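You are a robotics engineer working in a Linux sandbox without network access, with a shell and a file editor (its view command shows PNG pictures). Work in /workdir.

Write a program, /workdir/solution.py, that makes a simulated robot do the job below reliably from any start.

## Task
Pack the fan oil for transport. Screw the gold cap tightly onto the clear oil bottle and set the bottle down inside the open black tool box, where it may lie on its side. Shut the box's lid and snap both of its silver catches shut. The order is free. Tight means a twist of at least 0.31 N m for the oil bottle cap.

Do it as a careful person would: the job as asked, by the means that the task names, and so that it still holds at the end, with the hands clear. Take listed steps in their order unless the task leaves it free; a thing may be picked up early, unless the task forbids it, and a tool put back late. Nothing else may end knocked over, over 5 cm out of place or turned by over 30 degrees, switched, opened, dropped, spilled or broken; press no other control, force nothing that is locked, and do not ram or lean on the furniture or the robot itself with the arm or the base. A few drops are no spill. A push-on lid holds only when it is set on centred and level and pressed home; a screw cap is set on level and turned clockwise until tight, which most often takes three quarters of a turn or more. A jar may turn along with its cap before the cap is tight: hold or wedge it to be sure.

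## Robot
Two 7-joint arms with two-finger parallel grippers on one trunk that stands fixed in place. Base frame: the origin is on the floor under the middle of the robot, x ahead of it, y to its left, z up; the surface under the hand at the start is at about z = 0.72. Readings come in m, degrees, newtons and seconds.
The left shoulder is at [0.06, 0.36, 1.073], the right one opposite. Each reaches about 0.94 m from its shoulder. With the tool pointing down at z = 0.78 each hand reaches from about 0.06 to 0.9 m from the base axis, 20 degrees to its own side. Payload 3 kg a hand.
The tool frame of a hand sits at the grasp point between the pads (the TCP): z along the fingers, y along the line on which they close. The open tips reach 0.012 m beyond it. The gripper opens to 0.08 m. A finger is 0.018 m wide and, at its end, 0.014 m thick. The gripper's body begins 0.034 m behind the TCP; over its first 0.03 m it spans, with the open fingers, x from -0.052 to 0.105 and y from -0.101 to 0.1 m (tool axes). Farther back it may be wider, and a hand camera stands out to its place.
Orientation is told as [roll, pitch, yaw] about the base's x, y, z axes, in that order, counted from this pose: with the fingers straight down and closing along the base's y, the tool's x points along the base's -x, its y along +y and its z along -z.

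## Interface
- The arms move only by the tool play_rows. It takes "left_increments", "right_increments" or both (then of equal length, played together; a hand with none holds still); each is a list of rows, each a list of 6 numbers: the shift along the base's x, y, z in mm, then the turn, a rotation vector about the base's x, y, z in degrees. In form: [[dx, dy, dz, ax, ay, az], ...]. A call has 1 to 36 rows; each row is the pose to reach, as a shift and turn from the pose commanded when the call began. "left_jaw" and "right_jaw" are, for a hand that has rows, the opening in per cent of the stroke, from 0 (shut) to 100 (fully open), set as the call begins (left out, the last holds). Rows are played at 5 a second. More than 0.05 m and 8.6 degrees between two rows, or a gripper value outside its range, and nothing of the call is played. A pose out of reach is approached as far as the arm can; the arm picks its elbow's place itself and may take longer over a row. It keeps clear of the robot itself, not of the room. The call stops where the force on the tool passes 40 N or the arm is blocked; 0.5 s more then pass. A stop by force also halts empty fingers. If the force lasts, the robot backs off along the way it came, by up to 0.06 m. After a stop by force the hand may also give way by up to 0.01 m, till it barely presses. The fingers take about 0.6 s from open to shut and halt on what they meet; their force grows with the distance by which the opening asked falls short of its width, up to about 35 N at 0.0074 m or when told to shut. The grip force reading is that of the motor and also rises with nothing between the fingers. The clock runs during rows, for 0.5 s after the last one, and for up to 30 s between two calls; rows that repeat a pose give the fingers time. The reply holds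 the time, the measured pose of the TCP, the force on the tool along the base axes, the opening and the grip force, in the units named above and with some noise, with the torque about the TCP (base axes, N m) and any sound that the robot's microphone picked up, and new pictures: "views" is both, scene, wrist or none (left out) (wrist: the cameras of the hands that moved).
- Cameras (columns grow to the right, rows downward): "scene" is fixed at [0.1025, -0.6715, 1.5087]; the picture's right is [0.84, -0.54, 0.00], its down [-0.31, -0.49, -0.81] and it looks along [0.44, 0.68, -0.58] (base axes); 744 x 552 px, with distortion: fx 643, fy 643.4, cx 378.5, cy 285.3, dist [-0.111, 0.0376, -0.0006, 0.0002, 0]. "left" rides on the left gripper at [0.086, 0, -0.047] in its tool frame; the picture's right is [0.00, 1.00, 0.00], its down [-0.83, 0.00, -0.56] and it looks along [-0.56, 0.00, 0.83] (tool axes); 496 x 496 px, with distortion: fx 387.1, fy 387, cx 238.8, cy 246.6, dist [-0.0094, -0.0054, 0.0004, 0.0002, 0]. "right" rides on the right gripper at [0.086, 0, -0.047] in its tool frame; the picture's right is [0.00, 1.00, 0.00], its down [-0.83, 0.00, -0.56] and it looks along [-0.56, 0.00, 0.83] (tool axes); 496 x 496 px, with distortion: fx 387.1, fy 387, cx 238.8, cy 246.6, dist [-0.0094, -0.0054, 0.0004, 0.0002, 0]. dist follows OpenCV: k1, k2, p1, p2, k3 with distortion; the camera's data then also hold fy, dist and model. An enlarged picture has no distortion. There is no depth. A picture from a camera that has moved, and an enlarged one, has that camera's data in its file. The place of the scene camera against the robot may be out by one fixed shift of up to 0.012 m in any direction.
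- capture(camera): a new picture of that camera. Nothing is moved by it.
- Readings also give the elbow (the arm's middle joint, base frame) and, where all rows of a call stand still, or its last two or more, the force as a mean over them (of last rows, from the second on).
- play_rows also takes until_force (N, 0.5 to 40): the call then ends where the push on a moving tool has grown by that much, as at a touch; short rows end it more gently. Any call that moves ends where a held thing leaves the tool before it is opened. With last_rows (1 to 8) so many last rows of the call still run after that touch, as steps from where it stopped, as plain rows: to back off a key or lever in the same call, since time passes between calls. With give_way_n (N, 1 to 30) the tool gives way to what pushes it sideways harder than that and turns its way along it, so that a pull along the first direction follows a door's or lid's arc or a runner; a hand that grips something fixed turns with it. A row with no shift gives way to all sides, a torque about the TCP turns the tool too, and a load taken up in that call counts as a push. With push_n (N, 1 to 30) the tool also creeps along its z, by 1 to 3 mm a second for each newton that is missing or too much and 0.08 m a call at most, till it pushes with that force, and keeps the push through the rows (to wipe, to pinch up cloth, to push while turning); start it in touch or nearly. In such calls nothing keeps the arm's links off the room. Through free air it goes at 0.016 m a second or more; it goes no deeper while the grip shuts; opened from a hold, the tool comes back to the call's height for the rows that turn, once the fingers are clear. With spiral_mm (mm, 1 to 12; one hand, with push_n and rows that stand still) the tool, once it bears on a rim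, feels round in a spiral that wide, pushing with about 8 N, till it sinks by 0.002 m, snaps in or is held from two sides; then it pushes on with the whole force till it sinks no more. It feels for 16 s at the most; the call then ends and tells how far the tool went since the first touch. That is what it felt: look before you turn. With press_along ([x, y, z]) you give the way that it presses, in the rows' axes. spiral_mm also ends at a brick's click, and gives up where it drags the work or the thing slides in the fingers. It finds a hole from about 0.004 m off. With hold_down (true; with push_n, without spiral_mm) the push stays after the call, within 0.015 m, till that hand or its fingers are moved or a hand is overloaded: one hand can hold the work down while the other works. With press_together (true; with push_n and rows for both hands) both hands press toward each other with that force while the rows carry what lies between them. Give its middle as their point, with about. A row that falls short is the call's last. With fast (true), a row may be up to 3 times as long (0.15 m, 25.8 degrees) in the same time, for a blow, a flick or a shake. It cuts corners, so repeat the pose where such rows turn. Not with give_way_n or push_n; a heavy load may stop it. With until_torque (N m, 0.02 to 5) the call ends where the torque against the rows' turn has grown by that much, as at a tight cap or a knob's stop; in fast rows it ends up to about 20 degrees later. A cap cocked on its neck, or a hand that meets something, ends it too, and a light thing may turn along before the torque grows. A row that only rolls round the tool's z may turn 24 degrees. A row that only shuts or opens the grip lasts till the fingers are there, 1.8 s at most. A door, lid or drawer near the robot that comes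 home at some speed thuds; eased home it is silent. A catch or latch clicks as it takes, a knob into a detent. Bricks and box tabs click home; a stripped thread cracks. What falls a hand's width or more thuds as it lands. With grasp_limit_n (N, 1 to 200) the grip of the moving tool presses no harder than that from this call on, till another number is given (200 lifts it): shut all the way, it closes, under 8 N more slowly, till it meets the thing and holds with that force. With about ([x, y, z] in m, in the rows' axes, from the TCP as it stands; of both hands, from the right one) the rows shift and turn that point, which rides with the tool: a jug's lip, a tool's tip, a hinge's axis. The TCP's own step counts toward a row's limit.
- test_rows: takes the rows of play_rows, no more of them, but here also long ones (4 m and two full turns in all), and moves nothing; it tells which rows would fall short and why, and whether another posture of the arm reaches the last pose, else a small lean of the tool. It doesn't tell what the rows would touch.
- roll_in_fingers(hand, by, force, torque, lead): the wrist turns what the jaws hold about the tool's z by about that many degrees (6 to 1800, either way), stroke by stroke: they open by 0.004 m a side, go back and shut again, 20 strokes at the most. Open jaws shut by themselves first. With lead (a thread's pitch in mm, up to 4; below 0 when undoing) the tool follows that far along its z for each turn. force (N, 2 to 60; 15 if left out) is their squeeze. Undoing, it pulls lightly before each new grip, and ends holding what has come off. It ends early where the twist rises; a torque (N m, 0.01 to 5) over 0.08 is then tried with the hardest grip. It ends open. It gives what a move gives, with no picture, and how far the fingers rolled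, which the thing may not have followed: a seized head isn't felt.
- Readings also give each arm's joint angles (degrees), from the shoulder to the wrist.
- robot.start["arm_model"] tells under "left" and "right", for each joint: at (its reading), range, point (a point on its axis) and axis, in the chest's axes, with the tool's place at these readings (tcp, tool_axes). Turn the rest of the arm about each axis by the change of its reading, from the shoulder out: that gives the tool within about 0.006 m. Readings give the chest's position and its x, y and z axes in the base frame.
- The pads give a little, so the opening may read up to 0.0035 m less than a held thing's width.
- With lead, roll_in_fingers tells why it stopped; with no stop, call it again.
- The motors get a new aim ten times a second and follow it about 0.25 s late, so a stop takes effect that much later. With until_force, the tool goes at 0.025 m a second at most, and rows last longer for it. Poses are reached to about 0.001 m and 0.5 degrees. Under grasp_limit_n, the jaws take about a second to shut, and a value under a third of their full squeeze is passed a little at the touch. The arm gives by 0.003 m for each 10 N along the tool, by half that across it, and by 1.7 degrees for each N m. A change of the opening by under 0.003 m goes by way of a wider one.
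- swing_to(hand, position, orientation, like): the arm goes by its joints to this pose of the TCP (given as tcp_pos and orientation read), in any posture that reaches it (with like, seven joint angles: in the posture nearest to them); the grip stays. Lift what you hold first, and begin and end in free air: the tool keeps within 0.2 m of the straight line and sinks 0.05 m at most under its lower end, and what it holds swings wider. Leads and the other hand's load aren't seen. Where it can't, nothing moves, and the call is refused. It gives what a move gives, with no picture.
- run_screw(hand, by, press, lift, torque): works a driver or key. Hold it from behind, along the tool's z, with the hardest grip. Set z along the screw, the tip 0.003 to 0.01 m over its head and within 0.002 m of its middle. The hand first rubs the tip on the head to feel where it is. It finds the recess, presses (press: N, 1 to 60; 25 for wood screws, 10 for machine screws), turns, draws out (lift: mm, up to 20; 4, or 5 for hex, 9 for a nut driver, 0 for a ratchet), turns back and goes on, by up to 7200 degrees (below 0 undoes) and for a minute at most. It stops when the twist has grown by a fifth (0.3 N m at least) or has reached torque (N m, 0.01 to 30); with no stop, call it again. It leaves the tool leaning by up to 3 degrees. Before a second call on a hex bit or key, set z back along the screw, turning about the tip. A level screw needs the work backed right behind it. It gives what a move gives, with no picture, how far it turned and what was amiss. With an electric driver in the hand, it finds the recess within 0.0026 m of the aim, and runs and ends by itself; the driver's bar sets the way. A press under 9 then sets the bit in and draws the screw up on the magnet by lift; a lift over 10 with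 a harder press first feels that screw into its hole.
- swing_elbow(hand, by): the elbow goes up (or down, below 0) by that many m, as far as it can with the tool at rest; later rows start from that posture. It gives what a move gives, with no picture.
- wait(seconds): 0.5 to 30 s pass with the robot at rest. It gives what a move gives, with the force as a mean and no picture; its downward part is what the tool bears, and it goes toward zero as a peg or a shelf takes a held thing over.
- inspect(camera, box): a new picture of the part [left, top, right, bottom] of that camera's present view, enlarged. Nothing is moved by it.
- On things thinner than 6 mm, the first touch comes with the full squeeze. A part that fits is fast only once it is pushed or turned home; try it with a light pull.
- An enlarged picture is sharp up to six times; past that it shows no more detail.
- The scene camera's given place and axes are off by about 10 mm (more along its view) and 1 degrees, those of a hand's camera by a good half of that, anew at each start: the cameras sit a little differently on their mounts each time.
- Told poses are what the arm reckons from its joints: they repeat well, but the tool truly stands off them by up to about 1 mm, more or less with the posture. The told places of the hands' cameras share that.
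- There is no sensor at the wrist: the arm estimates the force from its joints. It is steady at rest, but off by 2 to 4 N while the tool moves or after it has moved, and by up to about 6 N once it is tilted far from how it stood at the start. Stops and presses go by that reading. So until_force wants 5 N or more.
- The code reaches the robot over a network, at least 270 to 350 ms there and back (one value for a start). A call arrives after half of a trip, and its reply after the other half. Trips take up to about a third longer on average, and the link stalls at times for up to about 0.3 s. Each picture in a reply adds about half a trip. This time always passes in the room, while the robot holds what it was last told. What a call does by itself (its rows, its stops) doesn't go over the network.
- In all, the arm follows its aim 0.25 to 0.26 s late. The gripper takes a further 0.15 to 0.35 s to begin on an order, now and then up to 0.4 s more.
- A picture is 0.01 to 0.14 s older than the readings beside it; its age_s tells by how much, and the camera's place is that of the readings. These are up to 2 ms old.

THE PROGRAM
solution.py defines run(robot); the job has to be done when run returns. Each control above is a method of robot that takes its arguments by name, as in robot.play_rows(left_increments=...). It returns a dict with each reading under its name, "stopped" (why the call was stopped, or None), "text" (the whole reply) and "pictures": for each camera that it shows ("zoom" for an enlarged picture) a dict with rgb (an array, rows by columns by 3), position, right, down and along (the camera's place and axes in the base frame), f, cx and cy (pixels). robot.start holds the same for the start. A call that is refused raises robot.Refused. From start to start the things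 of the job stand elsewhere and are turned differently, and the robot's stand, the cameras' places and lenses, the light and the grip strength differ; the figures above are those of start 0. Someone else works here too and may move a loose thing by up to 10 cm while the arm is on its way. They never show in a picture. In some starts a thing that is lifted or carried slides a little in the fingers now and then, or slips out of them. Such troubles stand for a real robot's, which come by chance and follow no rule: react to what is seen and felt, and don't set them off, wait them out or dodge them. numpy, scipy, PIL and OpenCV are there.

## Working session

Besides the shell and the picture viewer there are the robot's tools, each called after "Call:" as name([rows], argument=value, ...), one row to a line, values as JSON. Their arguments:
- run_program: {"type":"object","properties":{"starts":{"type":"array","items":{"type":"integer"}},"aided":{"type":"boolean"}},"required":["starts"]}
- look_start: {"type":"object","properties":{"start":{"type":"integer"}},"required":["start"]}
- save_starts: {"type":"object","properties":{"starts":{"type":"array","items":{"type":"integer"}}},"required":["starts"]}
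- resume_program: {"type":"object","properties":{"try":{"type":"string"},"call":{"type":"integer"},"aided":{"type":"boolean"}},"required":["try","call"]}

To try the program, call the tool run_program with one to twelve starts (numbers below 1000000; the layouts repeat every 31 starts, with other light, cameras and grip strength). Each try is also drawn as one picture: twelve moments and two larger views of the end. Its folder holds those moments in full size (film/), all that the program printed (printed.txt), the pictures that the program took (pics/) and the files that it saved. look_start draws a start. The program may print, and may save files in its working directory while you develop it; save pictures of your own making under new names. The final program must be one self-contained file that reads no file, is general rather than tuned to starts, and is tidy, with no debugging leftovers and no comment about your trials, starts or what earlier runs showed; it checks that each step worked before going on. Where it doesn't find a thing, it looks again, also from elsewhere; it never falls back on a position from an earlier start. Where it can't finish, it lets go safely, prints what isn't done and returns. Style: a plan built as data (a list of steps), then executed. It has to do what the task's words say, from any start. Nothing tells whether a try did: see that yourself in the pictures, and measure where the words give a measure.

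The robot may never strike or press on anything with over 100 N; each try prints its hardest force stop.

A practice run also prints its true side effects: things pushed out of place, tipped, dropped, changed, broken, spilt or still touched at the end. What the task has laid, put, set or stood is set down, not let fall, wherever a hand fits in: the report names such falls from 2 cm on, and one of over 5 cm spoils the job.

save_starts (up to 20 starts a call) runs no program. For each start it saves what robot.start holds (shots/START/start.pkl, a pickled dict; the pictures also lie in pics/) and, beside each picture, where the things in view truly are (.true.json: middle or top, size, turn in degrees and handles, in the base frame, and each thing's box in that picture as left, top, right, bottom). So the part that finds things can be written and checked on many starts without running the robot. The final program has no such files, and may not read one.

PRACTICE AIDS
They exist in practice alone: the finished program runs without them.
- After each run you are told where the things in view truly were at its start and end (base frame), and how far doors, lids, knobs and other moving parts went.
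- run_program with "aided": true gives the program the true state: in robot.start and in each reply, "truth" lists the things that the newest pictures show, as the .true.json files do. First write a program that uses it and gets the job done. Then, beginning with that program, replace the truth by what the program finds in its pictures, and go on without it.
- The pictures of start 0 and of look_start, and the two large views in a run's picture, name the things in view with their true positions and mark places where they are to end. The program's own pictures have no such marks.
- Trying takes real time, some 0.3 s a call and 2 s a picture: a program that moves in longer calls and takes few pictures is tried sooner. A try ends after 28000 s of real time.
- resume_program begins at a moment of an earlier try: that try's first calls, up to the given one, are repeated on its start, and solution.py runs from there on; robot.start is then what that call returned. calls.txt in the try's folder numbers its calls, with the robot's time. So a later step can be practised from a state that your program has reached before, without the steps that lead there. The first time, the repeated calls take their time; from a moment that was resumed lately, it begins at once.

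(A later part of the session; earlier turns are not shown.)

```bash
cd /workdir && cat src/a_head.py src/b_vision.py
```

```text
"""Pack the fan oil: cap the bottle, stand it in the tool box, shut the lid, snap the catches.

The left hand starts the cap on the standing bottle. The right hand lifts the bottle by its
cap and tightens it while the left hand holds the body, then stands it in the box. The lid is
lowered between open fingers and each catch is pushed up until it clicks.

Units are metres, degrees and newtons; places are in the base frame unless said otherwise.
"""
import contextlib
import heapq
import itertools
import warnings
from dataclasses import dataclass, replace
from functools import cached_property, partial
from operator import itemgetter
from typing import Callable, NamedTuple

import cv2
import numpy as np
from scipy import ndimage
from scipy.optimize import least_squares
from scipy.spatial.transform import Rotation

# ---------------------------------------------------------------- sizes

HANDS = ("left", "right")
UP = np.array([0.0, 0.0, 1.0])
TABLE_Z = 0.72
TABLE_AREA = ((0.28, 1.0), (-0.65, 0.7))      # x and y between which things are looked for

JAW_STROKE = 0.08
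TIP = 0.012                                   # the fingertips reach this far beyond the TCP
FINGER_HALF_WIDTH = 0.009

CAP_RADIUS, CAP_HEIGHT = 0.0123, 0.024
BOTTLE_RADIUS, BOTTLE_HEIGHT = 0.0195, 0.133
BOTTLE_PROFILE = ((0.0175, 0.0), (0.0195, 0.003), (0.0195, 0.098), (0.0175, 0.104))
RING_RADIUS, RING_HEIGHT = 0.0123, 0.110      # the gold ring at the foot of the neck
NECK_RADIUS = 0.0105
THREAD_HEIGHT = 0.1155                        # of the cap's rim where the thread begins
CAP_ON_BOTTLE = 0.125                         # the height of the cap's middle when it is screwed down
TIGHT_TORQUE = 0.31

BOX_HALF_LENGTH, BOX_HALF_WIDTH, BOX_HEIGHT = 0.2, 0.105, 0.123
BOX_FLOOR = 0.004
LID_THICKNESS, LID_OPEN = 0.056, 105.0
CATCH_PLACES = (-0.112, 0.112)                # along the box's front
CATCH_PIVOT = (0.108, 0.103)                  # before the box's middle, above the table
CATCH_LENGTH, CATCH_HALF_WIDTH = 0.048, 0.023

# ---------------------------------------------------------------- geometry

FINGERS_DOWN = np.diag([-1.0, 1.0, -1.0])


class Pose(NamedTuple):
    """A place and three axes (the columns of R)."""
    p: np.ndarray
    R: np.ndarray

    def __matmul__(self, inner):
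        """A pose that is given in this frame, in the base frame."""
        return Pose(self.to_base(inner.p), self.R @ inner.R)

    def rows(self, index):
        return Pose(self.p[index], self.R[index])

    def shifted(self, shift):
        return Pose(self.p + shift, self.R)

    def to_base(self, points):
        return self.p + np.asarray(points) @ self.R.T

    def from_base(self, points):
        return (np.asarray(points) - self.p) @ self.R


def unit(v):
    return v / np.maximum(np.linalg.norm(v, axis=-1, keepdims=True), 1e-12)


def turn(axis, degrees):
    return Rotation.from_rotvec(unit(np.asarray(axis, float)) * degrees, degrees=True).as_matrix()


def turn_between(before, after):
    """The rotation vector, in degrees about the base axes, from one set of axes to another."""
    return Rotation.from_matrix(after @ before.swapaxes(-1, -2)).as_rotvec(degrees=True)


def heading(degrees):
    return turn(UP, degrees)[:, 0]


def bearing(v):
    return float(np.degrees(np.arctan2(v[1], v[0])))


def level_distance(a, b):
    return np.linalg.norm((a - b)[..., :2], axis=-1)


def above(place, height):
    """The point at this height over a place on the table."""
    return np.array([place[0], place[1], TABLE_Z + height])


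def pointing_down(yaw, lean=0.0):
    """Tool axes whose camera looks toward yaw; a lean swings the tips toward the camera."""
    return turn(UP, yaw) @ turn([0, 1, 0], lean) @ FINGERS_DOWN


def between(start, end, step, angle):
    """Poses evenly spread along the straight way from start (left out) to end."""
    shift, twist = end.p - start.p, turn_between(start.R, end.R)
    count = int(np.ceil(max(np.linalg.norm(shift, axis=-1).max() / step,
                            np.linalg.norm(twist, axis=-1).max() / angle, 1)))
    return [Pose(start.p + shift * t, Rotation.from_rotvec(twist * t, degrees=True).as_matrix() @ start.R)
            for t in np.arange(1, count + 1) / count]


def through(poses, step=0.02, angle=8.0):
    """The way through these poses, without the first, in short steps."""
    return [pose for a, b in zip(poses, poses[1:]) for pose in between(a, b, step, angle)]


def revolved(profile, count=48):
    """Points on the surface of revolution about z with these (radius, height) pairs."""
    a = np.linspace(0, 2 * np.pi, count, endpoint=False)
    return np.vstack([np.c_[r * np.cos(a), r * np.sin(a), np.full(count, z)] for r, z in profile])


def grid(area, step):
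    """The points of a level grid, as an array of rows (x) by columns (y) by 3, at z = 0."""
    x, y = np.meshgrid(*(np.arange(lo, hi + step / 2, step) for lo, hi in area), indexing="ij")
    return np.stack([x, y, np.zeros_like(x)], -1)


def around(place, reach):
    return [(middle - reach, middle + reach) for middle in place[:2]]


def best_of(points, score):
    index = np.unravel_index(np.argmax(score), score.shape)
    return points[index], float(score[index])


class Block(NamedTuple):
    """A solid cuboid between two corners of a frame, grown all round by a radius."""
    frame: Pose
    low: tuple
    high: tuple
    radius: float = 0.0

    def corners(self):
        ends = zip(np.array(self.low) - self.radius, np.array(self.high) + self.radius)
        return self.frame.to_base(list(itertools.product(*ends)))

    def balls(self):
        """Rows of centre and radius of balls that fill the block."""
        sides = [np.linspace(low, high, int(np.ceil((high - low) / 0.025)) + 1)
                 for low, high in zip(self.low, self.high)]
        centres = self.frame.to_base(list(itertools.product(*sides)))
        return np.c_[centres, np.full(len(centres), self.radius)]

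    def distance(self, points):
        local = self.frame.from_base(points)
        x, y, z = np.moveaxis(np.maximum(np.array(self.low) - local, local - np.array(self.high)), -1, 0)
        outside = np.sqrt(np.maximum(x, 0) ** 2 + np.maximum(y, 0) ** 2 + np.maximum(z, 0) ** 2)
        return outside + np.minimum(np.maximum(np.maximum(x, y), z), 0) - self.radius


def along(place, axis):
    """A frame at this place whose z is the axis."""
    return Pose(np.asarray(place, float), Rotation.align_vectors(unit(axis), UP)[0].as_matrix())


def capsule(start, end, radius):
    return Block(along(start, end - start), (0, 0, 0), (0, 0, np.linalg.norm(end - start)), radius)


@dataclass(frozen=True)
class ToolBox:
    """The box's frame has x along its length and y toward its hinge; the lid's is on the hinge."""
    x: float
    y: float
    yaw: float
    lid: float = LID_OPEN

    @cached_property
    def frame(self):
        return Pose(above((self.x, self.y), 0), turn(UP, self.yaw))

    @cached_property
    def lid_frame(self):
        hinge = self.frame.to_base([0, BOX_HALF_WIDTH + 0.001, BOX_HEIGHT + 0.001])
        return Pose(hinge, self.frame.R @ turn([1, 0, 0], -self.lid))

    def moved(self, along, across, turned):
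        x, y, _ = self.frame.to_base([along, across, 0])
        return ToolBox(x, y, self.yaw + turned, self.lid)

    def holds(self, point):
        return self.body_block().distance(above(point, BOX_HEIGHT / 2)) < -0.008

    def standing(self, place):
        """The pose of a bottle that stands at this place, in the box or on the table."""
        return along(above(place, BOX_FLOOR * self.holds(place)), UP)

    def catch_frame(self, place):
        """On a catch's pivot, with y pointing away from the box."""
        pivot = self.frame.to_base([place, -CATCH_PIVOT[0], CATCH_PIVOT[1]])
        return Pose(pivot, turn(UP, self.yaw + 180))

    def body_block(self):
        return Block(self.frame, (-BOX_HALF_LENGTH, -BOX_HALF_WIDTH, 0),
                     (BOX_HALF_LENGTH, BOX_HALF_WIDTH, BOX_HEIGHT))

    def wall_blocks(self):
        """The four walls, and the floor with the tools that lie on it."""
        x, y = BOX_HALF_LENGTH - 0.003, BOX_HALF_WIDTH - 0.003
        walls = [((-x, s * y, 0), (x, s * y, BOX_HEIGHT - 0.003)) for s in (-1, 1)]
        walls += [((s * x, -y, 0), (s * x, y, BOX_HEIGHT - 0.003)) for s in (-1, 1)]
        return [Block(self.frame, low, high, 0.003) for low, high in (*walls, ((-x, -y, 0), (x, y, 0.09)))]

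    def lid_blocks(self):
        r, width = 0.008, 2 * BOX_HALF_WIDTH + 0.001
        shell = Block(self.lid_frame, (r - BOX_HALF_LENGTH, r - width, r),
                      (BOX_HALF_LENGTH - r, -r, LID_THICKNESS - r), r)
        ledge = Block(self.lid_frame, (-0.135, -width - 0.006, 0), (0.135, -width, 0.02))
        handle = Block(self.lid_frame, (-0.08, -0.12, 0.05), (0.08, -0.092, 0.087))
        return [shell, ledge, handle]

    def catch_blocks(self):
        return [Block(self.catch_frame(place), (-CATCH_HALF_WIDTH, 0, -0.008),
                      (CATCH_HALF_WIDTH, CATCH_LENGTH, 0.024)) for place in CATCH_PLACES]

    def blocks(self):
        return [*self.wall_blocks(), *self.lid_blocks(), *self.catch_blocks()]

    def hulls(self):
        """Two sets of points whose convex hulls are the dark of the box's opening and of its lid."""
        return [self.frame.to_base(OPENING_POINTS), self.lid_frame.to_base(LID_POINTS)]


def box_shell(profile, corner=0.013):
    """Points round the box's plan whose corners have these (radius, height) pairs."""
    middles = np.array([[sx * (BOX_HALF_LENGTH - corner), sy * (BOX_HALF_WIDTH - corner), 0]
                        for sx in (-1, 1) for sy in (-1, 1)])
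    return (middles[:, None] + revolved(profile, 8)).reshape(-1, 3)


OPENING_POINTS = box_shell(((0.01, BOX_HEIGHT - 0.001),))
LID_POINTS = box_shell(((0.01, 0.001), (0.01, LID_THICKNESS - 0.01), (0.007, LID_THICKNESS - 0.004),
                        (0.001, LID_THICKNESS - 0.001))) - [0, BOX_HALF_WIDTH + 0.001, 0]


# ---------------------------------------------------------------- pictures

def tool_pose(reply, hand):
    tilt = Rotation.from_euler("xyz", reply[f"{hand}_orientation"], degrees=True).as_matrix()
    return Pose(np.array(reply[f"{hand}_tcp_pos"], float), tilt @ FINGERS_DOWN)


def ramp(value, zero, one):
    return np.clip((value - zero) / (one - zero), 0, 1)


class View:
    """A hand camera's picture. The mount (shift and turn) corrects the camera's told place."""

    def __init__(self, picture, tool, width, mount):
        self.picture, self.tool, self.width = picture, tool, width
        self.rgb = picture["rgb"]
        self.told = Pose(np.array(picture["position"], float),
                         np.array([picture["right"], picture["down"], picture["along"]]).T)
        self.camera = self.mounted(mount)
        self.focal = np.array([picture["f"], picture.get("fy", picture["f"])])
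        self.centre = np.array([picture["cx"], picture["cy"]])
        self.dist = np.array(picture.get("dist", np.zeros(5)), float)

    def mounted(self, mount):
        return Pose(self.told.to_base(mount[:3]),
                    self.told.R @ Rotation.from_rotvec(mount[3:]).as_matrix())

    def remounted(self, mount):
        return View(self.picture, self.tool, self.width, mount)

    def project(self, points):
        local = self.camera.from_base(points)
        xy = local[..., :2] / np.maximum(local[..., 2:], 0.01)
        r2 = np.minimum((xy ** 2).sum(-1, keepdims=True), 1.0)
        return self.centre + self.focal * xy * (1 + self.dist[0] * r2 + self.dist[1] * r2 ** 2)

    def rays(self, pixels):
        """Directions, in the camera's axes, in which these pixels look."""
        xy = (np.asarray(pixels, float).reshape(-1, 1, 2) - self.centre) / self.focal
        xy = cv2.undistortPoints(xy, np.eye(3), self.dist).reshape(-1, 2)
        return unit(np.c_[xy, np.ones(len(xy))])

    def silhouette(self, *hulls, shrink=1):
        mask = np.zeros([size // shrink for size in self.rgb.shape[:2]], np.uint8)
        for points in hulls:
            corners = cv2.convexHull(self.project(points).astype(np.float32))
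            cv2.fillConvexPoly(mask, ((corners + 0.5) // shrink).astype(np.int32), 1)
        return mask

    @staticmethod
    def sample(image, pixels):
        return ndimage.map_coordinates(image, [pixels[..., 1], pixels[..., 0]], order=1)

    def sees(self, pixels):
        return self.sample(self.unhidden, pixels) > 0.99

    @cached_property
    def unhidden(self):
        """One where the hand's own fingers don't hide the room."""
        half = self.width / 2
        finger = np.array([[x, half + y, z] for x in (-0.011, 0.011) for y, z in (
            (-0.002, 0.014), (0.017, 0.014), (-0.002, -0.034), (0.034, -0.034), (0.03, -0.015))])
        hidden = self.silhouette(*(self.tool.to_base(finger * [1, side, 1]) for side in (-1, 1)))
        return (hidden == 0).astype(np.float32)

    @cached_property
    def tones(self):
        """Brightness, red over blue and red over green, as logarithms, less those of the table."""
        red, green, blue = cv2.split(np.log(cv2.GaussianBlur(self.rgb.astype(np.float32), (0, 0), 0.7) + 8))
        tones = np.stack([(red + green) / 2, red - blue, red - green])
        seen = tones[:, ::4, ::4][:, self.unhidden[::4, ::4] > 0]
        warmth = seen[1] + seen[2]
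        wood = seen[:, np.abs(warmth - np.percentile(warmth, 85)) < 0.06]
        return tones - np.median(wood, axis=1)[:, None, None]

    @cached_property
    def dark(self):
        return -2 * np.exp(self.tones[0] / 2)

    @cached_property
    def black(self):
        return ramp(self.tones[0], -0.1, -0.6) * ramp(self.tones[1], -0.14, -0.3)

    @cached_property
    def black_gain(self):
        return cv2.resize((self.black - 0.35) * self.unhidden, None, fx=0.25, fy=0.25,
                          interpolation=cv2.INTER_AREA)

    @cached_property
    def gold(self):
        return cv2.GaussianBlur(ramp(self.tones[1], 0.1, 0.5) * ramp(self.tones[2], 0.55, 0.35), (0, 0), 1.0)

    @cached_property
    def warm(self):
        return self.tones[1]

    @cached_property
    def blue(self):
        return self.tones[0] + self.tones[2] / 2 - self.tones[1]


def calibrate(views):
    """The mount that makes features matched between the views of one hand's camera agree."""
    sift = cv2.SIFT_create(2500, contrastThreshold=0.012, edgeThreshold=12, enable_precise_upscale=True)
    features = []
    for view in views:
        grey = (255 * (cv2.cvtColor(view.rgb, cv2.COLOR_RGB2GRAY) / 255) ** 0.7).astype(np.uint8)
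        mask = cv2.erode(view.unhidden.astype(np.uint8), np.ones((61, 61), np.uint8))
        points, codes = sift.detectAndCompute(grey, mask)
        if len(points) > 10:
            features.append((view, view.rays([point.pt for point in points]),
                             np.sqrt(codes / codes.sum(1, keepdims=True))))

    def miss(mount, view_a, rays_a, view_b, rays_b):
        a, b = view_a.mounted(mount), view_b.mounted(mount)
        base, rays_a, rays_b = unit(b.p - a.p), rays_a @ a.R.T, rays_b @ b.R.T
        across_a, across_b = np.cross(base, rays_a), np.cross(base, rays_b)
        spread = np.sqrt((across_a ** 2).sum(-1) + (across_b ** 2).sum(-1))
        return np.einsum("...i,...i", across_a, rays_b) / spread * view_a.focal[0]

    mount, matches = np.zeros(6), []
    for (view_a, rays_a, codes_a), (view_b, rays_b, codes_b) in itertools.combinations(features, 2):
        if np.linalg.norm(view_a.told.p - view_b.told.p) < 0.04:
            continue
        unlike = np.sqrt(np.maximum(2 - 2 * codes_a @ codes_b.T, 0))
        unlike[np.abs(miss(mount, view_a, rays_a[:, None], view_b, rays_b[None])) > 16] = 2
        best, two = unlike.argmin(1), np.partition(unlike, 1, axis=1)
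        good = ((two[:, 0] < np.minimum(0.75 * two[:, 1], 0.42))
                & (unlike.argmin(0)[best] == np.arange(len(best))))
        matches.append((view_a, rays_a[good], view_b, rays_b[best[good]]))

    def misses(m):
        return np.concatenate([miss(m, *match) for match in matches] + [m[:3] * 60, m[3:] * 30])

    for scale in (4, 1.2, 0.4):
        mount = least_squares(misses, mount, loss="cauchy", f_scale=scale, x_scale=0.01).x
    return mount


class Look(NamedTuple):
    """How a convex part shows in a view."""
    image: str                  # the view's image in which the part is bright
    contrast: float             # the least fall of that image at an edge
    hidden_by: tuple = ()       # the other parts that may hide its outline


def outline_edges(view, hulls, index, look, reach):
    """Where the look's image falls most steeply across the outline of one convex hull.

    Gives the outline's points as weights on the hull's points, their outward normals, the edges
    found near them, and the number of points that were looked at.
    """
    corners = view.project(hulls[index])
    order = cv2.convexHull(corners.astype(np.float32), returnPoints=False).ravel()
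    sides = corners[np.roll(order, -1)] - corners[order]
    lengths = np.linalg.norm(sides, axis=1)
    ends = np.cumsum(lengths)
    along = np.linspace(0, ends[-1], int(np.clip(ends[-1] / 4, 24, 240)), endpoint=False)
    side = np.searchsorted(ends, along, side="right")
    rest = (ends[side] - along) / lengths[side]
    weights = np.zeros((len(along), len(corners)))
    weights[np.arange(len(along)), order[side]] = rest
    weights[np.arange(len(along)), np.roll(order, -1)[side]] = 1 - rest
    points = weights @ hulls[index]
    pixels, normals = view.project(points), unit(sides[side][:, ::-1] * [1, -1])
    offsets = np.arange(-reach - 1, reach + 1.1, 0.25)
    lines = pixels[:, None] + offsets[:, None] * normals[:, None]
    looked = view.sees(lines).all(1) & (view.camera.from_base(points)[:, 2] > 0.04)
    for other in look.hidden_by:
        looked &= view.sample(view.silhouette(hulls[other]).astype(np.float32), lines).max(1) == 0
    profile = view.sample(getattr(view, look.image), lines)
    fall = profile[:, :-8] - profile[:, 8:]
    steepest = np.argmax(fall * (1 - 0.3 * (offsets[4:-4] / reach) ** 2), axis=1)
    found = looked & (fall[np.arange(len(fall)), steepest] > look.contrast)
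    edges = pixels + offsets[4:-4][steepest, None] * normals
    return weights[found], normals[found], edges[found], int(looked.sum())


def fit_outline(views, shape, values, scales, looks, reaches):
    """Adjusts values until the hulls that shape(values) gives lie on edges in the views.

    There is one look for each hull. Also gives the share of the outline that lies on edges.
    """
    values, scales, share = np.array(values, float), np.array(scales, float), 0.0
    for reach in reaches:
        hulls, found, looked = shape(values), [], 0
        for view, (index, look) in itertools.product(views, enumerate(looks)):
            *edges, count = outline_edges(view, hulls, index, look, reach)
            found.append((view, index, *edges))
            looked += count
        if sum(len(item[2]) for item in found) < 12:
            return values, 0.0

        def misses(change):
            moved = shape(values + change * scales)
            return np.concatenate([((view.project(weights @ moved[index]) - edges) * normals).sum(1)
                                   for view, index, weights, normals, edges in found])

        fit = least_squares(lambda change: np.r_[misses(change), 0.05 * change], np.zeros(len(values)),
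                            loss="cauchy", f_scale=max(reach / 5, 0.6), diff_step=None, max_nfev=25)
        share = float((np.abs(misses(fit.x)) < 1.5).sum() / looked)
        values = values + fit.x * scales
    return values, share


def mean_over(views, measure, least=2):
    """The mean of measure(view), which gives values and where they count, over the views."""
    total, count = 0.0, 0.0
    for view in views:
        value, counts = measure(view)
        total, count = total + value * counts, count + counts
    return total / np.maximum(count, min(least, len(views)))


def behind(blocks, eye, points):
    """Which points the blocks hide from the eye."""
    hidden = np.zeros(np.shape(points)[:-1], bool)
    for block in blocks:
        start = block.frame.from_base(eye)
        way = block.frame.from_base(points) - start + 1e-9
        cuts = np.stack([(np.array(block.low) - block.radius - start) / way,
                         (np.array(block.high) + block.radius - start) / way])
        enter, leave = cuts.min(0).max(-1), cuts.max(0).min(-1)
        hidden |= (enter < leave) & (enter > 0) & (enter < 1)
    return hidden


def behind_box(eye, points, box):
    """Which points the box hides from the eye; those inside it show through its opening."""
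    body, lid = box.body_block(), box.lid_blocks()[0]
    rise = eye - points
    at_rim = points + rise * (TABLE_Z + BOX_HEIGHT - 0.006 - points[..., 2:]) / rise[..., 2:]
    through_opening = (body.distance(points) < 0) & (body.distance(at_rim) < -0.005)
    return behind([lid], eye, points) | behind([body], eye, points) & ~through_opening


# ---------------------------------------------------------------- finding things

def fit_box(views, box, reaches=(14, 8, 8, 4, 3)):
    """The box as its dark outline shows it, starting from a guess, and how well that fits."""
    values, share = fit_outline(views, lambda v: ToolBox(*v, box.lid).hulls(), [box.x, box.y, box.yaw],
                                [0.002, 0.002, 0.5], [Look("dark", 0.15, (1,)), Look("dark", 0.15, (0,))],
                                reaches)
    return ToolBox(*map(float, values), box.lid), share


def box_cover(views, box):
    """How much black the box's upper part covers in the views, less what else it covers."""
    upper_half = box.body_block()._replace(low=(-BOX_HALF_LENGTH, -BOX_HALF_WIDTH, BOX_HEIGHT / 2))
    hulls = [upper_half.corners(), box.lid_blocks()[0].corners()]
    return sum(float((view.black_gain * view.silhouette(*hulls, shrink=4)).sum()) for view in views)


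def most_covering(views, box, steps):
    """Slides and turns a box's shape until it covers the most black. Gives the cover and the box."""
    best = box_cover(views, box), box
    for step in steps:
        last = None
        while last is not best:
            last = best
            for move in np.vstack([np.eye(3), -np.eye(3)]) * [step, step, 300 * step]:
                moved = best[1].moved(*move)
                best = max(best, (box_cover(views, moved), moved), key=itemgetter(0))
    return best


def find_box(views):
    """The open box, looked for from the blackest place on the table, and how well it fits."""
    points = grid(TABLE_AREA, 0.01) + above((0, 0), BOX_HEIGHT / 2)

    def black(view):
        pixels = view.project(points)
        return view.sample(view.black, pixels), view.sees(pixels)

    (x, y, _), _ = best_of(points, cv2.blur(mean_over(views, black, least=len(views)), (21, 21)))
    rough = sorted((most_covering(views, ToolBox(x, y, yaw), (0.04,)) for yaw in range(0, 360, 45)),
                   key=itemgetter(0))
    _, box = max((most_covering(views, box, (0.02, 0.008)) for _, box in rough[-3:]), key=itemgetter(0))
    return fit_box(views, box)


def refind_box(views, box):
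    """The box where it was or somewhere near, and how well it fits.

    A sheen on the lid can shift the black along the box, so several places in that line are tried.
    """
    near, _ = fit_box(views, most_covering(views, box, (0.04, 0.02, 0.008))[1])
    guesses = [box, *(near.moved(shift, 0, 0) for shift in np.arange(-0.15, 0.16, 0.025))]
    return max((fit_box(views, guess) for guess in guesses), key=itemgetter(1))


def find_bottle(views, box, area=TABLE_AREA):
    """The place where all the views show an upright column paler than both its sides."""
    places = grid(area, 0.005)

    def column(view):
        pale = cv2.GaussianBlur(-view.warm, (0, 0), 1.0)
        sideways = unit(np.cross(places - view.camera.p, UP))
        values, counts = 0.0, 0.0
        for height in (0.03, 0.05, 0.065, 0.08, 0.095):
            middle = places + above((0, 0), height)
            pixels = [view.project(middle + sideways * d) for d in (-0.027, -0.013, 0.013, 0.027)]
            left, in_left, in_right, right = (view.sample(pale, p) for p in pixels)
            counts_here = view.sees(pixels[0]) & view.sees(pixels[3]) & ~behind_box(view.camera.p, middle, box)
            step = np.minimum(in_left, in_right) - np.maximum(left, right)
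            values, counts = values + ramp(step, 0, 0.1) * counts_here, counts + counts_here
        return values / np.maximum(counts, 1), counts / 5

    score = mean_over(views, column, least=3)
    return best_of(places, score * (box.body_block().distance(places + above((0, 0), 0.05)) > 0.015))


def find_gold(views, box, points):
    """Of these points, the one where the views best show a gold spot of the cap's size."""
    def spot(view):
        ring = revolved(((1, 0),), 8) @ view.camera.R.T
        inside = np.mean([view.sample(view.gold, view.project(points + 0.007 * d)) for d in ring], axis=0)
        outside = np.mean([view.sample(view.gold, view.project(points + 0.026 * d)) for d in ring], axis=0)
        return inside - 2 * outside, view.sees(view.project(points)) & ~behind_box(view.camera.p, points, box)

    return best_of(points, mean_over(views, spot, least=3))


def find_cap(views, box):
    """The cap's middle at any height up to the bottle's top, looked for along the rays to gold spots."""
    heights, points = TABLE_Z + np.arange(0.008, 0.15, 0.002), [np.zeros((1, 3))]
    for view in views:
        _, _, sizes, middles = cv2.connectedComponentsWithStats((view.gold > 0.5).astype(np.uint8))
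        for middle in middles[1:][sizes[1:, cv2.CC_STAT_AREA] > 25]:
            ray = view.camera.R @ view.rays(middle)[0]
            points.append(view.camera.p + np.outer(heights - view.camera.p[2], ray / ray[2]))
    points = np.vstack(points)
    low, high = np.transpose(TABLE_AREA)
    points[:, :2] = np.clip(points[:, :2], low, high)
    return find_gold(views, box, points)


def free_room(views, box, points, step):
    """For a grid on a surface, how far each point is from anything that looks unlike that surface."""
    def alike(view):
        pixels = view.project(points)
        seen = view.sees(pixels) & ~behind_box(view.camera.p, points, box)
        if seen.sum() < 100:
            return 0.0, np.zeros_like(seen)
        tones = np.stack([view.sample(cv2.blur(tone, (3, 3)), pixels) for tone in view.tones], -1)
        off = np.abs(tones - np.median(tones[seen], axis=0)) / [0.8, 0.25, 0.15]
        return ramp(off.max(-1), 1.4, 0.6), seen

    plain = mean_over(views, alike) > 0.6
    return ndimage.distance_transform_edt(np.pad(plain, 1))[1:-1, 1:-1] * step


CAP_POINTS = revolved(((CAP_RADIUS, -CAP_HEIGHT / 2), (CAP_RADIUS, CAP_HEIGHT / 2 - 0.001),
                       (CAP_RADIUS - 0.001, CAP_HEIGHT / 2)))
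BODY_POINTS = revolved(BOTTLE_PROFILE)
RING_POINTS = revolved(((RING_RADIUS, RING_HEIGHT - 0.001), (RING_RADIUS, RING_HEIGHT + 0.001)))
CAP_LOOK, RING_LOOK, BODY_LOOK = Look("warm", 0.08), Look("warm", 0.04), Look("blue", 0.05)


def spot_cap(view, box, middle):
    """The middle of an upright cap near this point and at its height, or None."""
    middle, gold = find_gold([view], box, grid(around(middle, 0.1), 0.004) + middle * UP)
    place, share = fit_outline([view], lambda v: [CAP_POINTS + [*v, middle[2]]], middle[:2],
                               [0.001] * 2, [CAP_LOOK], (16, 8, 4, 3))
    note("spot cap", place, gold, share)
    return np.array([*place, middle[2]]) if gold > 0.3 and share > 0.4 else None


def spot_ring(view, box, middle):
    """The middle of the open bottle's ring near this point, or None."""
    foot, pale = find_bottle([view], box, around(middle, 0.06))
    place, share = fit_outline([view], lambda v: [BODY_POINTS + above(v, 0), RING_POINTS + above(v, 0)],
                               foot[:2], [0.001] * 2, [BODY_LOOK, RING_LOOK], (30, 16, 8, 4, 3))
    note("spot ring", foot, place, pale, share)
    return above(place, RING_HEIGHT) if pale > 0.4 and share > 0.35 else None


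def fit_held_cap(view, cap):
    """The pose, in the tool's frame, of a cap that may have slid and tipped between the pads."""
    def moved(values):
        return Pose(cap.p + values[:3], turn([0, 1, 0], values[3]) @ cap.R)

    values, share = fit_outline([view], lambda v: [(view.tool @ moved(v)).to_base(CAP_POINTS)], np.zeros(4),
                                [0.001] * 3 + [1], [CAP_LOOK], (30, 16, 8, 4, 3))
    note("held cap", values, share)
    return moved(values), share
```

```bash
cd /workdir && cat src/c_arms.py src/d_hand.py src/e_ways.py
```

```text
# ---------------------------------------------------------------- where the arms fit

ORIGIN = Pose(np.zeros(3), np.eye(3))
TABLE = Block(ORIGIN, (0.25, -2, 0), (2, 2, TABLE_Z))
SMALL_THINGS = Block(ORIGIN, (0.25, -2, 0), (2, 2, TABLE_Z + 0.04))
FIXTURES = [Block(ORIGIN, (-2, -2, 0), (2, -0.8, 3)),                       # beyond the work space
            Block(ORIGIN, (-0.1, -0.42, 0), (0.14, 0.42, 0.74), 0.02),      # the trunk
            Block(ORIGIN, (0.06, 0.36, 0.7), (0.06, 0.36, 1.05), 0.11),     # the shoulders
            Block(ORIGIN, (0.06, -0.36, 0.7), (0.06, -0.36, 1.05), 0.11)]
GRIPPER = [Block(ORIGIN, (-0.012, -0.094, -0.064), (0.012, 0.094, -0.042), 0.008),
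           Block(ORIGIN, (-0.01, -0.08, -0.082), (0.01, 0.08, -0.082), 0.022),
           Block(ORIGIN, (-0.046, -0.016, -0.09), (-0.03, 0.016, -0.044), 0.006),
           Block(ORIGIN, (0.076, -0.012, -0.068), (0.104, 0.012, -0.045), 0.011),   # the camera
           Block(ORIGIN, (0.04, 0, -0.085), (0.085, 0, -0.085), 0.022),
           Block(ORIGIN, (0, -0.06, -0.135), (0, 0.06, -0.135), 0.03),
           Block(ORIGIN, (0, 0, -0.245), (0, 0, -0.125), 0.047)]
SWING = np.array([35, 35, 35, 35, 60, 60, 150])     # the most that each joint turns in one swing


def fingers(opening):
    blocks = []
    for (low, high, thick), side in itertools.product(((-0.01, 0.01, 0.012), (-0.032, -0.02, 0.022)), (-1, 1)):
        inner, outer = sorted((side * (opening / 2 + 0.002), side * (opening / 2 + thick)))
        blocks.append(Block(ORIGIN, (-0.007, inner, low), (0.007, outer, high), 0.002))
    return blocks


def carried(blocks, tool):
    """Blocks of the tool's frame, in the base frame."""
    return [block._replace(frame=tool @ block.frame) for block in blocks]


def clearance(room, centres, radii):
    """The least gap between the blocks of a room and each set of balls."""
    return np.min([(block.distance(centres) - radii).min(-1) for block in room], axis=0)


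def tool_clearance(room, tools, parts, enough=0.04):
    """For each pose of the tool, the least gap between these parts of it and the room, up to enough."""
    balls = np.vstack([part.balls() for part in parts])
    centres, radii = balls[:, :3], balls[:, 3]
    middle = (centres.min(0) + centres.max(0)) / 2
    reach = (np.linalg.norm(centres - middle, axis=1) + radii).max()
    middles, gap = tools.p + tools.R @ middle, np.full(len(tools.p), enough)
    for block in room:
        near = block.distance(middles) - reach < gap
        if near.any():
            placed = tools.p[near, None] + centres @ tools.R[near].swapaxes(1, 2)
            gap[near] = np.minimum(gap[near], clearance([block], placed, radii))
    return gap


class Option(NamedTuple):
    """One of several ways of the tool, all with as many poses, that would serve."""
    way: list
    cost: float = 0.0


class Move(NamedTuple):
    """A chosen way, with the arm's postures at its beginning and its end, and the room that it fits."""
    way: list
    cost: float
    first: np.ndarray
    last: np.ndarray
    room: list


class Arm:
    """One arm's kinematics. Postures are rows of seven joint angles, and tools are rows of poses."""

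    def __init__(self, start, hand):
        model = start["arm_model"][hand]
        chest = Pose(np.array(start["chest position"]), np.array(start["chest axes"]).T)
        self.rest = np.array(model["at"])
        self.points = chest.to_base(model["point"])
        self.axes = unit(np.array(model["axis"]) @ chest.R.T)
        self.tool = chest @ Pose(np.array(model["tcp"]), np.array(model["tool_axes"]).T)
        self.sense = np.sign(self.axes[0][2])   # the two arms count their rolls opposite ways
        self.low, self.high = np.array(model["range"]).T + [[5], [-5]]
        self.low[3], self.high[5] = 34, 140     # neither a straight elbow nor a folded wrist

    def forward(self, postures):
        """The tools, and each joint's points and axes."""
        R, shift, points, axes = np.tile(np.eye(3), (len(postures), 1, 1)), 0.0, [], []
        for point, axis, angle in zip(self.points, self.axes, np.radians(postures - self.rest).T):
            points.append(R @ point + shift)
            axes.append(R @ axis)
            R = R @ Rotation.from_rotvec(angle[:, None] * axis).as_matrix()
            shift = points[-1] - R @ point
        return Pose(R @ self.tool.p + shift, R @ self.tool.R), np.array(points), np.array(axes)

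    def solve(self, goals, postures, rounds):
        """The postures that the least joint motion leads to, and which of them reach their goals."""
        for _ in range(rounds):
            tools, points, axes = self.forward(postures)
            miss = np.c_[goals.p - tools.p, 0.3 * np.radians(turn_between(tools.R, goals.R))]
            slope = np.concatenate([np.cross(axes, tools.p - points), 0.3 * axes], -1).swapaxes(0, 1)
            pull = np.linalg.solve(slope.swapaxes(1, 2) @ slope + 1e-4 * np.eye(6), miss[..., None])
            change = np.degrees(slope @ pull)[..., 0]
            change /= np.maximum(np.abs(change).max(1, keepdims=True) / 20, 1)
            postures = np.clip(postures + change, self.low, self.high)
        return postures, np.linalg.norm(miss, axis=1) < 0.001

    def seeds(self, place):
        """Postures from which to look for those that reach a place."""
        toward = self.sense * bearing(place - self.points[0])
        return [[toward - 0.8 * swivel, 15, swivel, 110, forearm, 70, wrist]
                for swivel, forearm, wrist in itertools.product((0, -45, 45), (0, -80, 80), (-135, 45))]

    def links(self, postures):
        """The arm from its elbow to its wrist as capsules: two ends and a radius."""
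        _, points, axes = self.forward(postures)
        elbow, wrist, to_elbow = points[3], points[4], -self.sense * axes[4]
        return [(points[2], (points[0] + 3 * points[2]) / 4, 0.065),
                (elbow - 0.05 * axes[3], elbow + 0.05 * axes[3], 0.07),
                (wrist, wrist + 0.36 * to_elbow, 0.062),
                (wrist + 0.08 * axes[5], wrist + 0.04 * axes[5] + 0.2 * to_elbow, 0.052),
                (wrist, points[6] - 0.107 * self.sense * axes[6], 0.052)]

    def link_clearance(self, room, postures):
        links = self.links(postures)
        centres = np.concatenate([np.linspace(a, b, 6, axis=1) for a, b, _ in links], axis=1)
        return clearance(room, centres, np.repeat([radius for _, _, radius in links], 6))

    def blocks(self, posture, parts):
        """The arm and the parts on its tool, for the other arm to keep clear of."""
        tools, _, _ = self.forward(posture[None])
        return ([capsule(a[0], b[0], radius) for a, b, radius in self.links(posture[None])]
                + carried(parts, tools.rows(0)))

    def best_move(self, options, now, room, opening, onward=False, moving=None):
        """The option that the arm follows with most room and ease, or None.

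        Onward ways begin in the present posture. Moving holds further blocks for each pose.
        """
        if not options:
            return None
        stages = []
        for index in range(len(options[0].way)):
            legs = [(option.way[max(index - 1, 0)], option.way[index]) for option in options]
            before, after = (Pose(*map(np.array, zip(*poses))) for poses in zip(*legs))
            blocks = room + moving[index] if moving else room
            stages += [(tools, blocks) for tools in between(before, after, 0.045, 12)]

        cost = np.array([option.cost for option in options], float)
        for parts, needed, liked in ((GRIPPER, 0.005, 0.03), (fingers(opening), 0.002, 0.012)):
            gap = np.min([tool_clearance(blocks, tools, parts) for tools, blocks in stages], axis=0)
            cost += np.where(gap < needed, np.inf, ramp(gap, liked, 0) ** 2)

        best, ranked = None, np.argsort(cost, kind="stable")[:np.isfinite(cost).sum()]
        for batch in np.split(ranked, range(48, len(ranked), 48)):
            if not len(batch) or best and best.cost < cost[batch[0]] + 0.1:
                break
            seeds = np.array([[now] if onward else self.seeds(options[index].way[0].p) for index in batch])
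            for index, first, last, strain in self.follow(stages, np.repeat(batch, seeds.shape[1]), np.vstack(seeds)):
                total = cost[index] + strain + abs(first[2]) / 500 + np.abs(first - now).sum() / 2000
                if not best or total < best.cost:
                    best = Move(options[index].way, total, first, last, room)
        return best

    def follow(self, stages, chosen, seeds):
        """Of the chosen ways, those that the arm gets through, with its first and last posture and its strain."""
        first, _ = self.solve(stages[0][0].rows(chosen), seeds, 20)
        last, strain = first, np.zeros(len(chosen))
        for tools, blocks in stages:
            last, reached = self.solve(tools.rows(chosen), last, 3)
            gap = self.link_clearance(blocks, last)
            margin = np.minimum(last - self.low, self.high - last).min(1)
            strain = np.maximum(strain, ramp(gap, 0.08, 0) ** 2 + ramp(margin, 25, 0) ** 2)
            good = reached & (gap > 0.015)
            chosen, first, last, strain = chosen[good], first[good], last[good], strain[good]
            if not len(chosen):
                break
        return zip(chosen, first, last, strain)

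    def route(self, start, goal, home, room, parts):
        """The shortest chain of postures from start to goal that the joints can swing through, or None."""
        def gaps(postures):
            tools, _, _ = self.forward(postures)
            return tools, np.minimum(tool_clearance(room, tools, parts), self.link_clearance(room, postures))

        def clear(a, b, wanted):
            tools, gap = gaps(np.linspace(stops[a], stops[b], int(np.abs(stops[b] - stops[a]).max() / 2) + 2))
            from_ends = np.linalg.norm(tools.p[:, None] - ends.p, axis=-1)
            near_ends = np.minimum(end_gaps - 0.003, 0.6 * end_gaps) + 3 * wanted * from_ends
            return (gap > np.minimum(near_ends.min(1), wanted)).all()

        stops = [start, goal, home]
        ends, end_gaps = gaps(np.array(stops[:2]))
        for end in (0, 1):
            tool = ends.rows(end)
            backs = (0, -0.1 * tool.R[:, 2], 0.15 * unit((self.points[0] - tool.p) * [1, 1, 0]))
            shifts = np.array([rise * UP + back for rise in (0, 0.06, 0.16, 0.3) for back in backs][1:])
            stops += list(self.solve(ends.rows([end] * len(shifts)).shifted(shifts),
                                     np.tile(stops[end], (len(shifts), 1)), 20)[0])
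        effort = 1 + np.abs((np.array(stops)[:, None] - stops) / SWING).max(-1)

        for wanted in (0.03, 0.012):
            queue, reached = [(0.0, 0.0, (0,))], set()
            while queue:
                _, spent, order = heapq.heappop(queue)
                last = order[-1]
                if last in reached or len(order) > 1 and not clear(order[-2], last, wanted):
                    continue
                if last == 1:
                    return [stops[index] for index in order]
                reached.add(last)
                for index, more in enumerate(effort[last]):
                    to_goal = 0 if index == 1 else effort[index, 1]
                    heapq.heappush(queue, (spent + more + to_goal, spent + more, (*order, index)))
        return None


# ---------------------------------------------------------------- moving a hand

class Trouble(Exception):
    """A step's check failed."""


def require(condition, otherwise):
    if not condition:
        raise Trouble(otherwise)


class Hand:
    """One arm with its gripper and camera."""

    def __init__(self, robot, name):
        self.robot, self.name, self.reply = robot, name, robot.start
        self.arm = Arm(robot.start, name)
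        self.side = np.sign(self.arm.points[0][1])
        self.mount = np.zeros(6)
        self.load = None        # the cap, or the bottle held by its cap, as a block in the tool's frame
        self.taken_at = None    # the tool's pose where it took the load
        self.variety = 0.0      # grows with each trouble, so that other ways get their turn
        self.chance = np.random.default_rng(0)
        parked = Pose(np.array([0.42, 0.42 * self.side, 1.25]), pointing_down(0))
        self.home = self.plan([Option([parked])], FIXTURES).first

    @property
    def pose(self):
        return tool_pose(self.reply, self.name)

    @property
    def posture(self):
        return np.array(self.reply[f"{self.name}_joint angles"])

    @property
    def width(self):
        return self.reply[f"{self.name}_width"]

    @property
    def parts(self):
        return GRIPPER + fingers(self.width) + ([self.load] if self.load else [])

    def holds(self, radius):
        return -0.004 < self.width - 2 * radius < 0.002

    def look(self):
        picture = self.robot.capture(camera=self.name)["pictures"][self.name]
        return View(picture, self.pose, self.width, self.mount)

    def plan(self, options, room, opening=None, **more):
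        options = [Option(way, cost + self.variety * self.chance.random()) for way, cost in options]
        return self.arm.best_move(options, self.posture, room, self.width if opening is None else opening, **more)

    def take_in(self, reply):
        """Keeps a call's readings. Tells whether the call ran without a stop."""
        self.reply = reply
        if self.load and (not self.holds(CAP_RADIUS) or "left the tool" in str(reply["stopped"])):
            self.load = None
            raise Trouble(f"the {self.name} hand lost what it held")
        return not reply["stopped"]

    def play(self, way, step=0.02, angle=7.0, **settings):
        """Moves the tool through the poses. Tells whether it went all the way without a stop."""
        poses = through([self.pose, *way], step, angle)
        while poses:
            start, part, poses = self.pose, poses[:36], poses[36:]
            rows = [np.r_[1000 * (pose.p - start.p), turn_between(start.R, pose.R)].tolist() for pose in part]
            if not self.take_in(self.robot.play_rows(**{f"{self.name}_increments": rows}, **settings)):
                return False
        return True

    def go(self, *way, **settings):
        """Moves the tool through free air."""
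        arrived = self.play(way, **settings) and np.linalg.norm(self.pose.p - way[-1].p) < 0.005
        require(arrived, f"the {self.name} hand fell short ({self.reply['stopped'] or 'out of reach'})")

    def settle(self, pose, within=0.0003):
        """Moves the tool to a pose as exactly as it will go."""
        for _ in range(4):
            self.go(pose)
            if level_distance(self.pose.p, pose.p) < within:
                break

    def touch(self, pose):
        """Moves the tool gently toward a pose. Tells whether something stopped it.

        The force reading can jump in free air, so a stop counts only if a second push gets no farther.
        """
        for _ in range(6):
            before = self.pose.p
            if self.play([pose], step=0.004, until_force=6):
                return False
            if np.linalg.norm(self.pose.p - before) < 0.002:
                break
        return True

    def grip(self, opening):
        if opening:
            self.load = None
        self.play([self.pose] * 2, **{f"{self.name}_jaw": 100 * opening / JAW_STROKE})

    def release(self, clear, ease=0.0005):
        """Takes the push off what the fingers hold, opens them and goes clear."""
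        self.play([self.pose.shifted(ease * UP)])
        self.grip(CAP_OPENING)
        self.go(clear)

    def travel(self, posture, room):
        """Swings the arm to a posture, round what is in the room."""
        route = self.arm.route(self.posture, posture, self.home, room, self.parts)
        require(route, f"the {self.name} arm has no clear way")
        for before, after in zip(route, route[1:]):
            swings = int(np.ceil(np.max(np.abs(after - before) / SWING)))
            for like in np.linspace(before, after, swings + 1)[1:]:
                tool = self.arm.forward(like[None])[0].rows(0)
                with warnings.catch_warnings():
                    warnings.simplefilter("ignore")     # a level tool has more than one set of angles
                    angles = Rotation.from_matrix(tool.R @ FINGERS_DOWN).as_euler("xyz", degrees=True)
                reply = self.robot.swing_to(hand=self.name, position=tool.p.tolist(),
                                            orientation=angles.tolist(), like=like.tolist())
                require(self.take_in(reply), f"the {self.name} arm was stopped on its way")


# ---------------------------------------------------------------- ways of the tool

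YAWS = range(-180, 180, 15)
CAP_GRIP = 0.0055           # of the TCP over the cap's middle
CAP_OPENING = 0.048
BODY_GRIP, NECK_GRIP = 0.068, 0.128     # of the TCP over the bottle's foot
TWIST_STROKE = 108


def bottle_block(bottle, height=BOTTLE_HEIGHT):
    r = 0.012
    side = (BOTTLE_RADIUS - r) * 0.85
    return Block(bottle, (-side, -side, r), (side, side, height - r), r)


def cap_block(cap):
    return Block(cap, (0, 0, 0), (0, 0, 0), CAP_RADIUS + 0.002)


def turning_along(places, before, after, turns):
    """A way through the places on which the tool turns evenly between two sets of axes, and whole turns more."""
    places = np.vstack([np.linspace(a, b, 3, endpoint=False) for a, b in zip(places, places[1:])] + [places[-1]])
    gone = np.r_[0, np.cumsum(np.linalg.norm(np.diff(places, axis=0), axis=1) + 0.001)]
    twist = turn_between(before, after)
    return [Pose(place, turn(UP, 360 * turns * part) @ turn(twist, np.linalg.norm(twist) * part) @ before)
            for place, part in zip(places, gone / gone[-1])]


def strokes(place, size, rise=0.0):
    """Clockwise turns of the upright tool at a place, which it comes down to and leaves by rise."""
    return [Option([Pose(place + height * UP, pointing_down(yaw - part * size))
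                    for height, part in ((rise, 0), (0, 0), (0, 0.5), (0, 1), (rise, 1))], 60 / size)
            for yaw in YAWS]


def level_grip(place, yaw):
    """The level tool that points toward yaw with its camera underneath."""
    return Pose(place, pointing_down(yaw, -90))


def lid_grip(place, inward, tilt, side, angle):
    """The tool in the lid's frame with open fingers over and under its edge; a tilt dips the tips.

    The upper finger reaches past the lid's round corner to pull it up. Once the lid falls by itself,
    its thin rim has to bear on the middle of the lower pad: behind the pad it would hook on.
    """
    ahead, dip = heading(inward), np.sin(np.radians(tilt))
    R = turn(np.cross(UP, ahead), tilt) @ np.c_[np.cross(side * UP, ahead), side * UP, ahead]
    slack = 0.009 + 0.035 * max(-dip, 0)
    depth = max(0.008 * ramp(angle, 70, 90) - 0.044 * dip, slack * dip)
    return Pose(np.array([*place, 0]) + R @ [0, side * (JAW_STROKE / 2 - slack), depth], R)


def lid_ways(box, angles):
    """Ways that take the lid's edge between open fingers through these angles and draw out."""
    front, end = -2 * BOX_HALF_WIDTH - 0.001, BOX_HALF_LENGTH
    edges = [((x, front), 90) for x in (-0.17, -0.05, 0.05, 0.17)]
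    edges += [((sign * (end - 0.004), front + 0.004), 90 + 45 * sign) for sign in (-1, 1)]
    edges += [((sign * end, y), 90 + 90 * sign) for sign in (-1, 1) for y in (-0.19, -0.15, -0.11)]
    frames = [replace(box, lid=angle).lid_frame for angle in angles]
    options = []
    for (place, inward), swing, first, last, side in itertools.product(
            edges, (-30, -15, 0, 15, 30), (-26, -14, 0, 14), (2, 14), (-1, 1)):
        tilts = np.interp(angles, (angles[-1], 70, angles[0]), (last, 2, first))
        way = [frame @ lid_grip(place, inward + swing, tilt, side, angle)
               for frame, angle, tilt in zip(frames, angles, tilts)]
        outside = [pose.shifted(-0.05 * pose.R[:, 2]) for pose in (way[0], way[-1])]
        options.append(Option([outside[0], *way, outside[1]], abs(swing) / 150 + abs(first) / 100 - last / 200))
    return options


def catch_ways(frame, depth):
    """Ways that sweep a catch's lip up to the box with the side of the shut fingers."""
    sweep = [(0.063, 0.06), (0.061, -0.01), (0.05, -0.012), (0.045, 0.006), (0.04, 0.018), (0.034, 0.028),
             (0.028, 0.036), (0.022, 0.042), (depth, 0.045), (0.045, 0.06)]
    options = []
    for lean, rock, roll, twist, aside in itertools.product(
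            (0, 8, 16, 25), (0, 18), (-60, -40, -20, 0, 20, 40, 60), (-14, 0, 14), (-0.012, 0, 0.012)):
        way = []
        for out, up in sweep:
            R = turn([0, 1, 0], roll) @ pointing_down(twist - 90, rock * ramp(out, 0.02, 0.06) - lean)
            way.append(frame @ Pose(np.array([aside, out, up]) + R @ [FINGER_HALF_WIDTH, 0, -0.003], R))
        awkward = abs(lean - 8) / 40 + rock / 60 + abs(roll) / 120 + abs(twist) / 40 + abs(aside) / 0.04
        options.append(Option(way, awkward))
    return options
```

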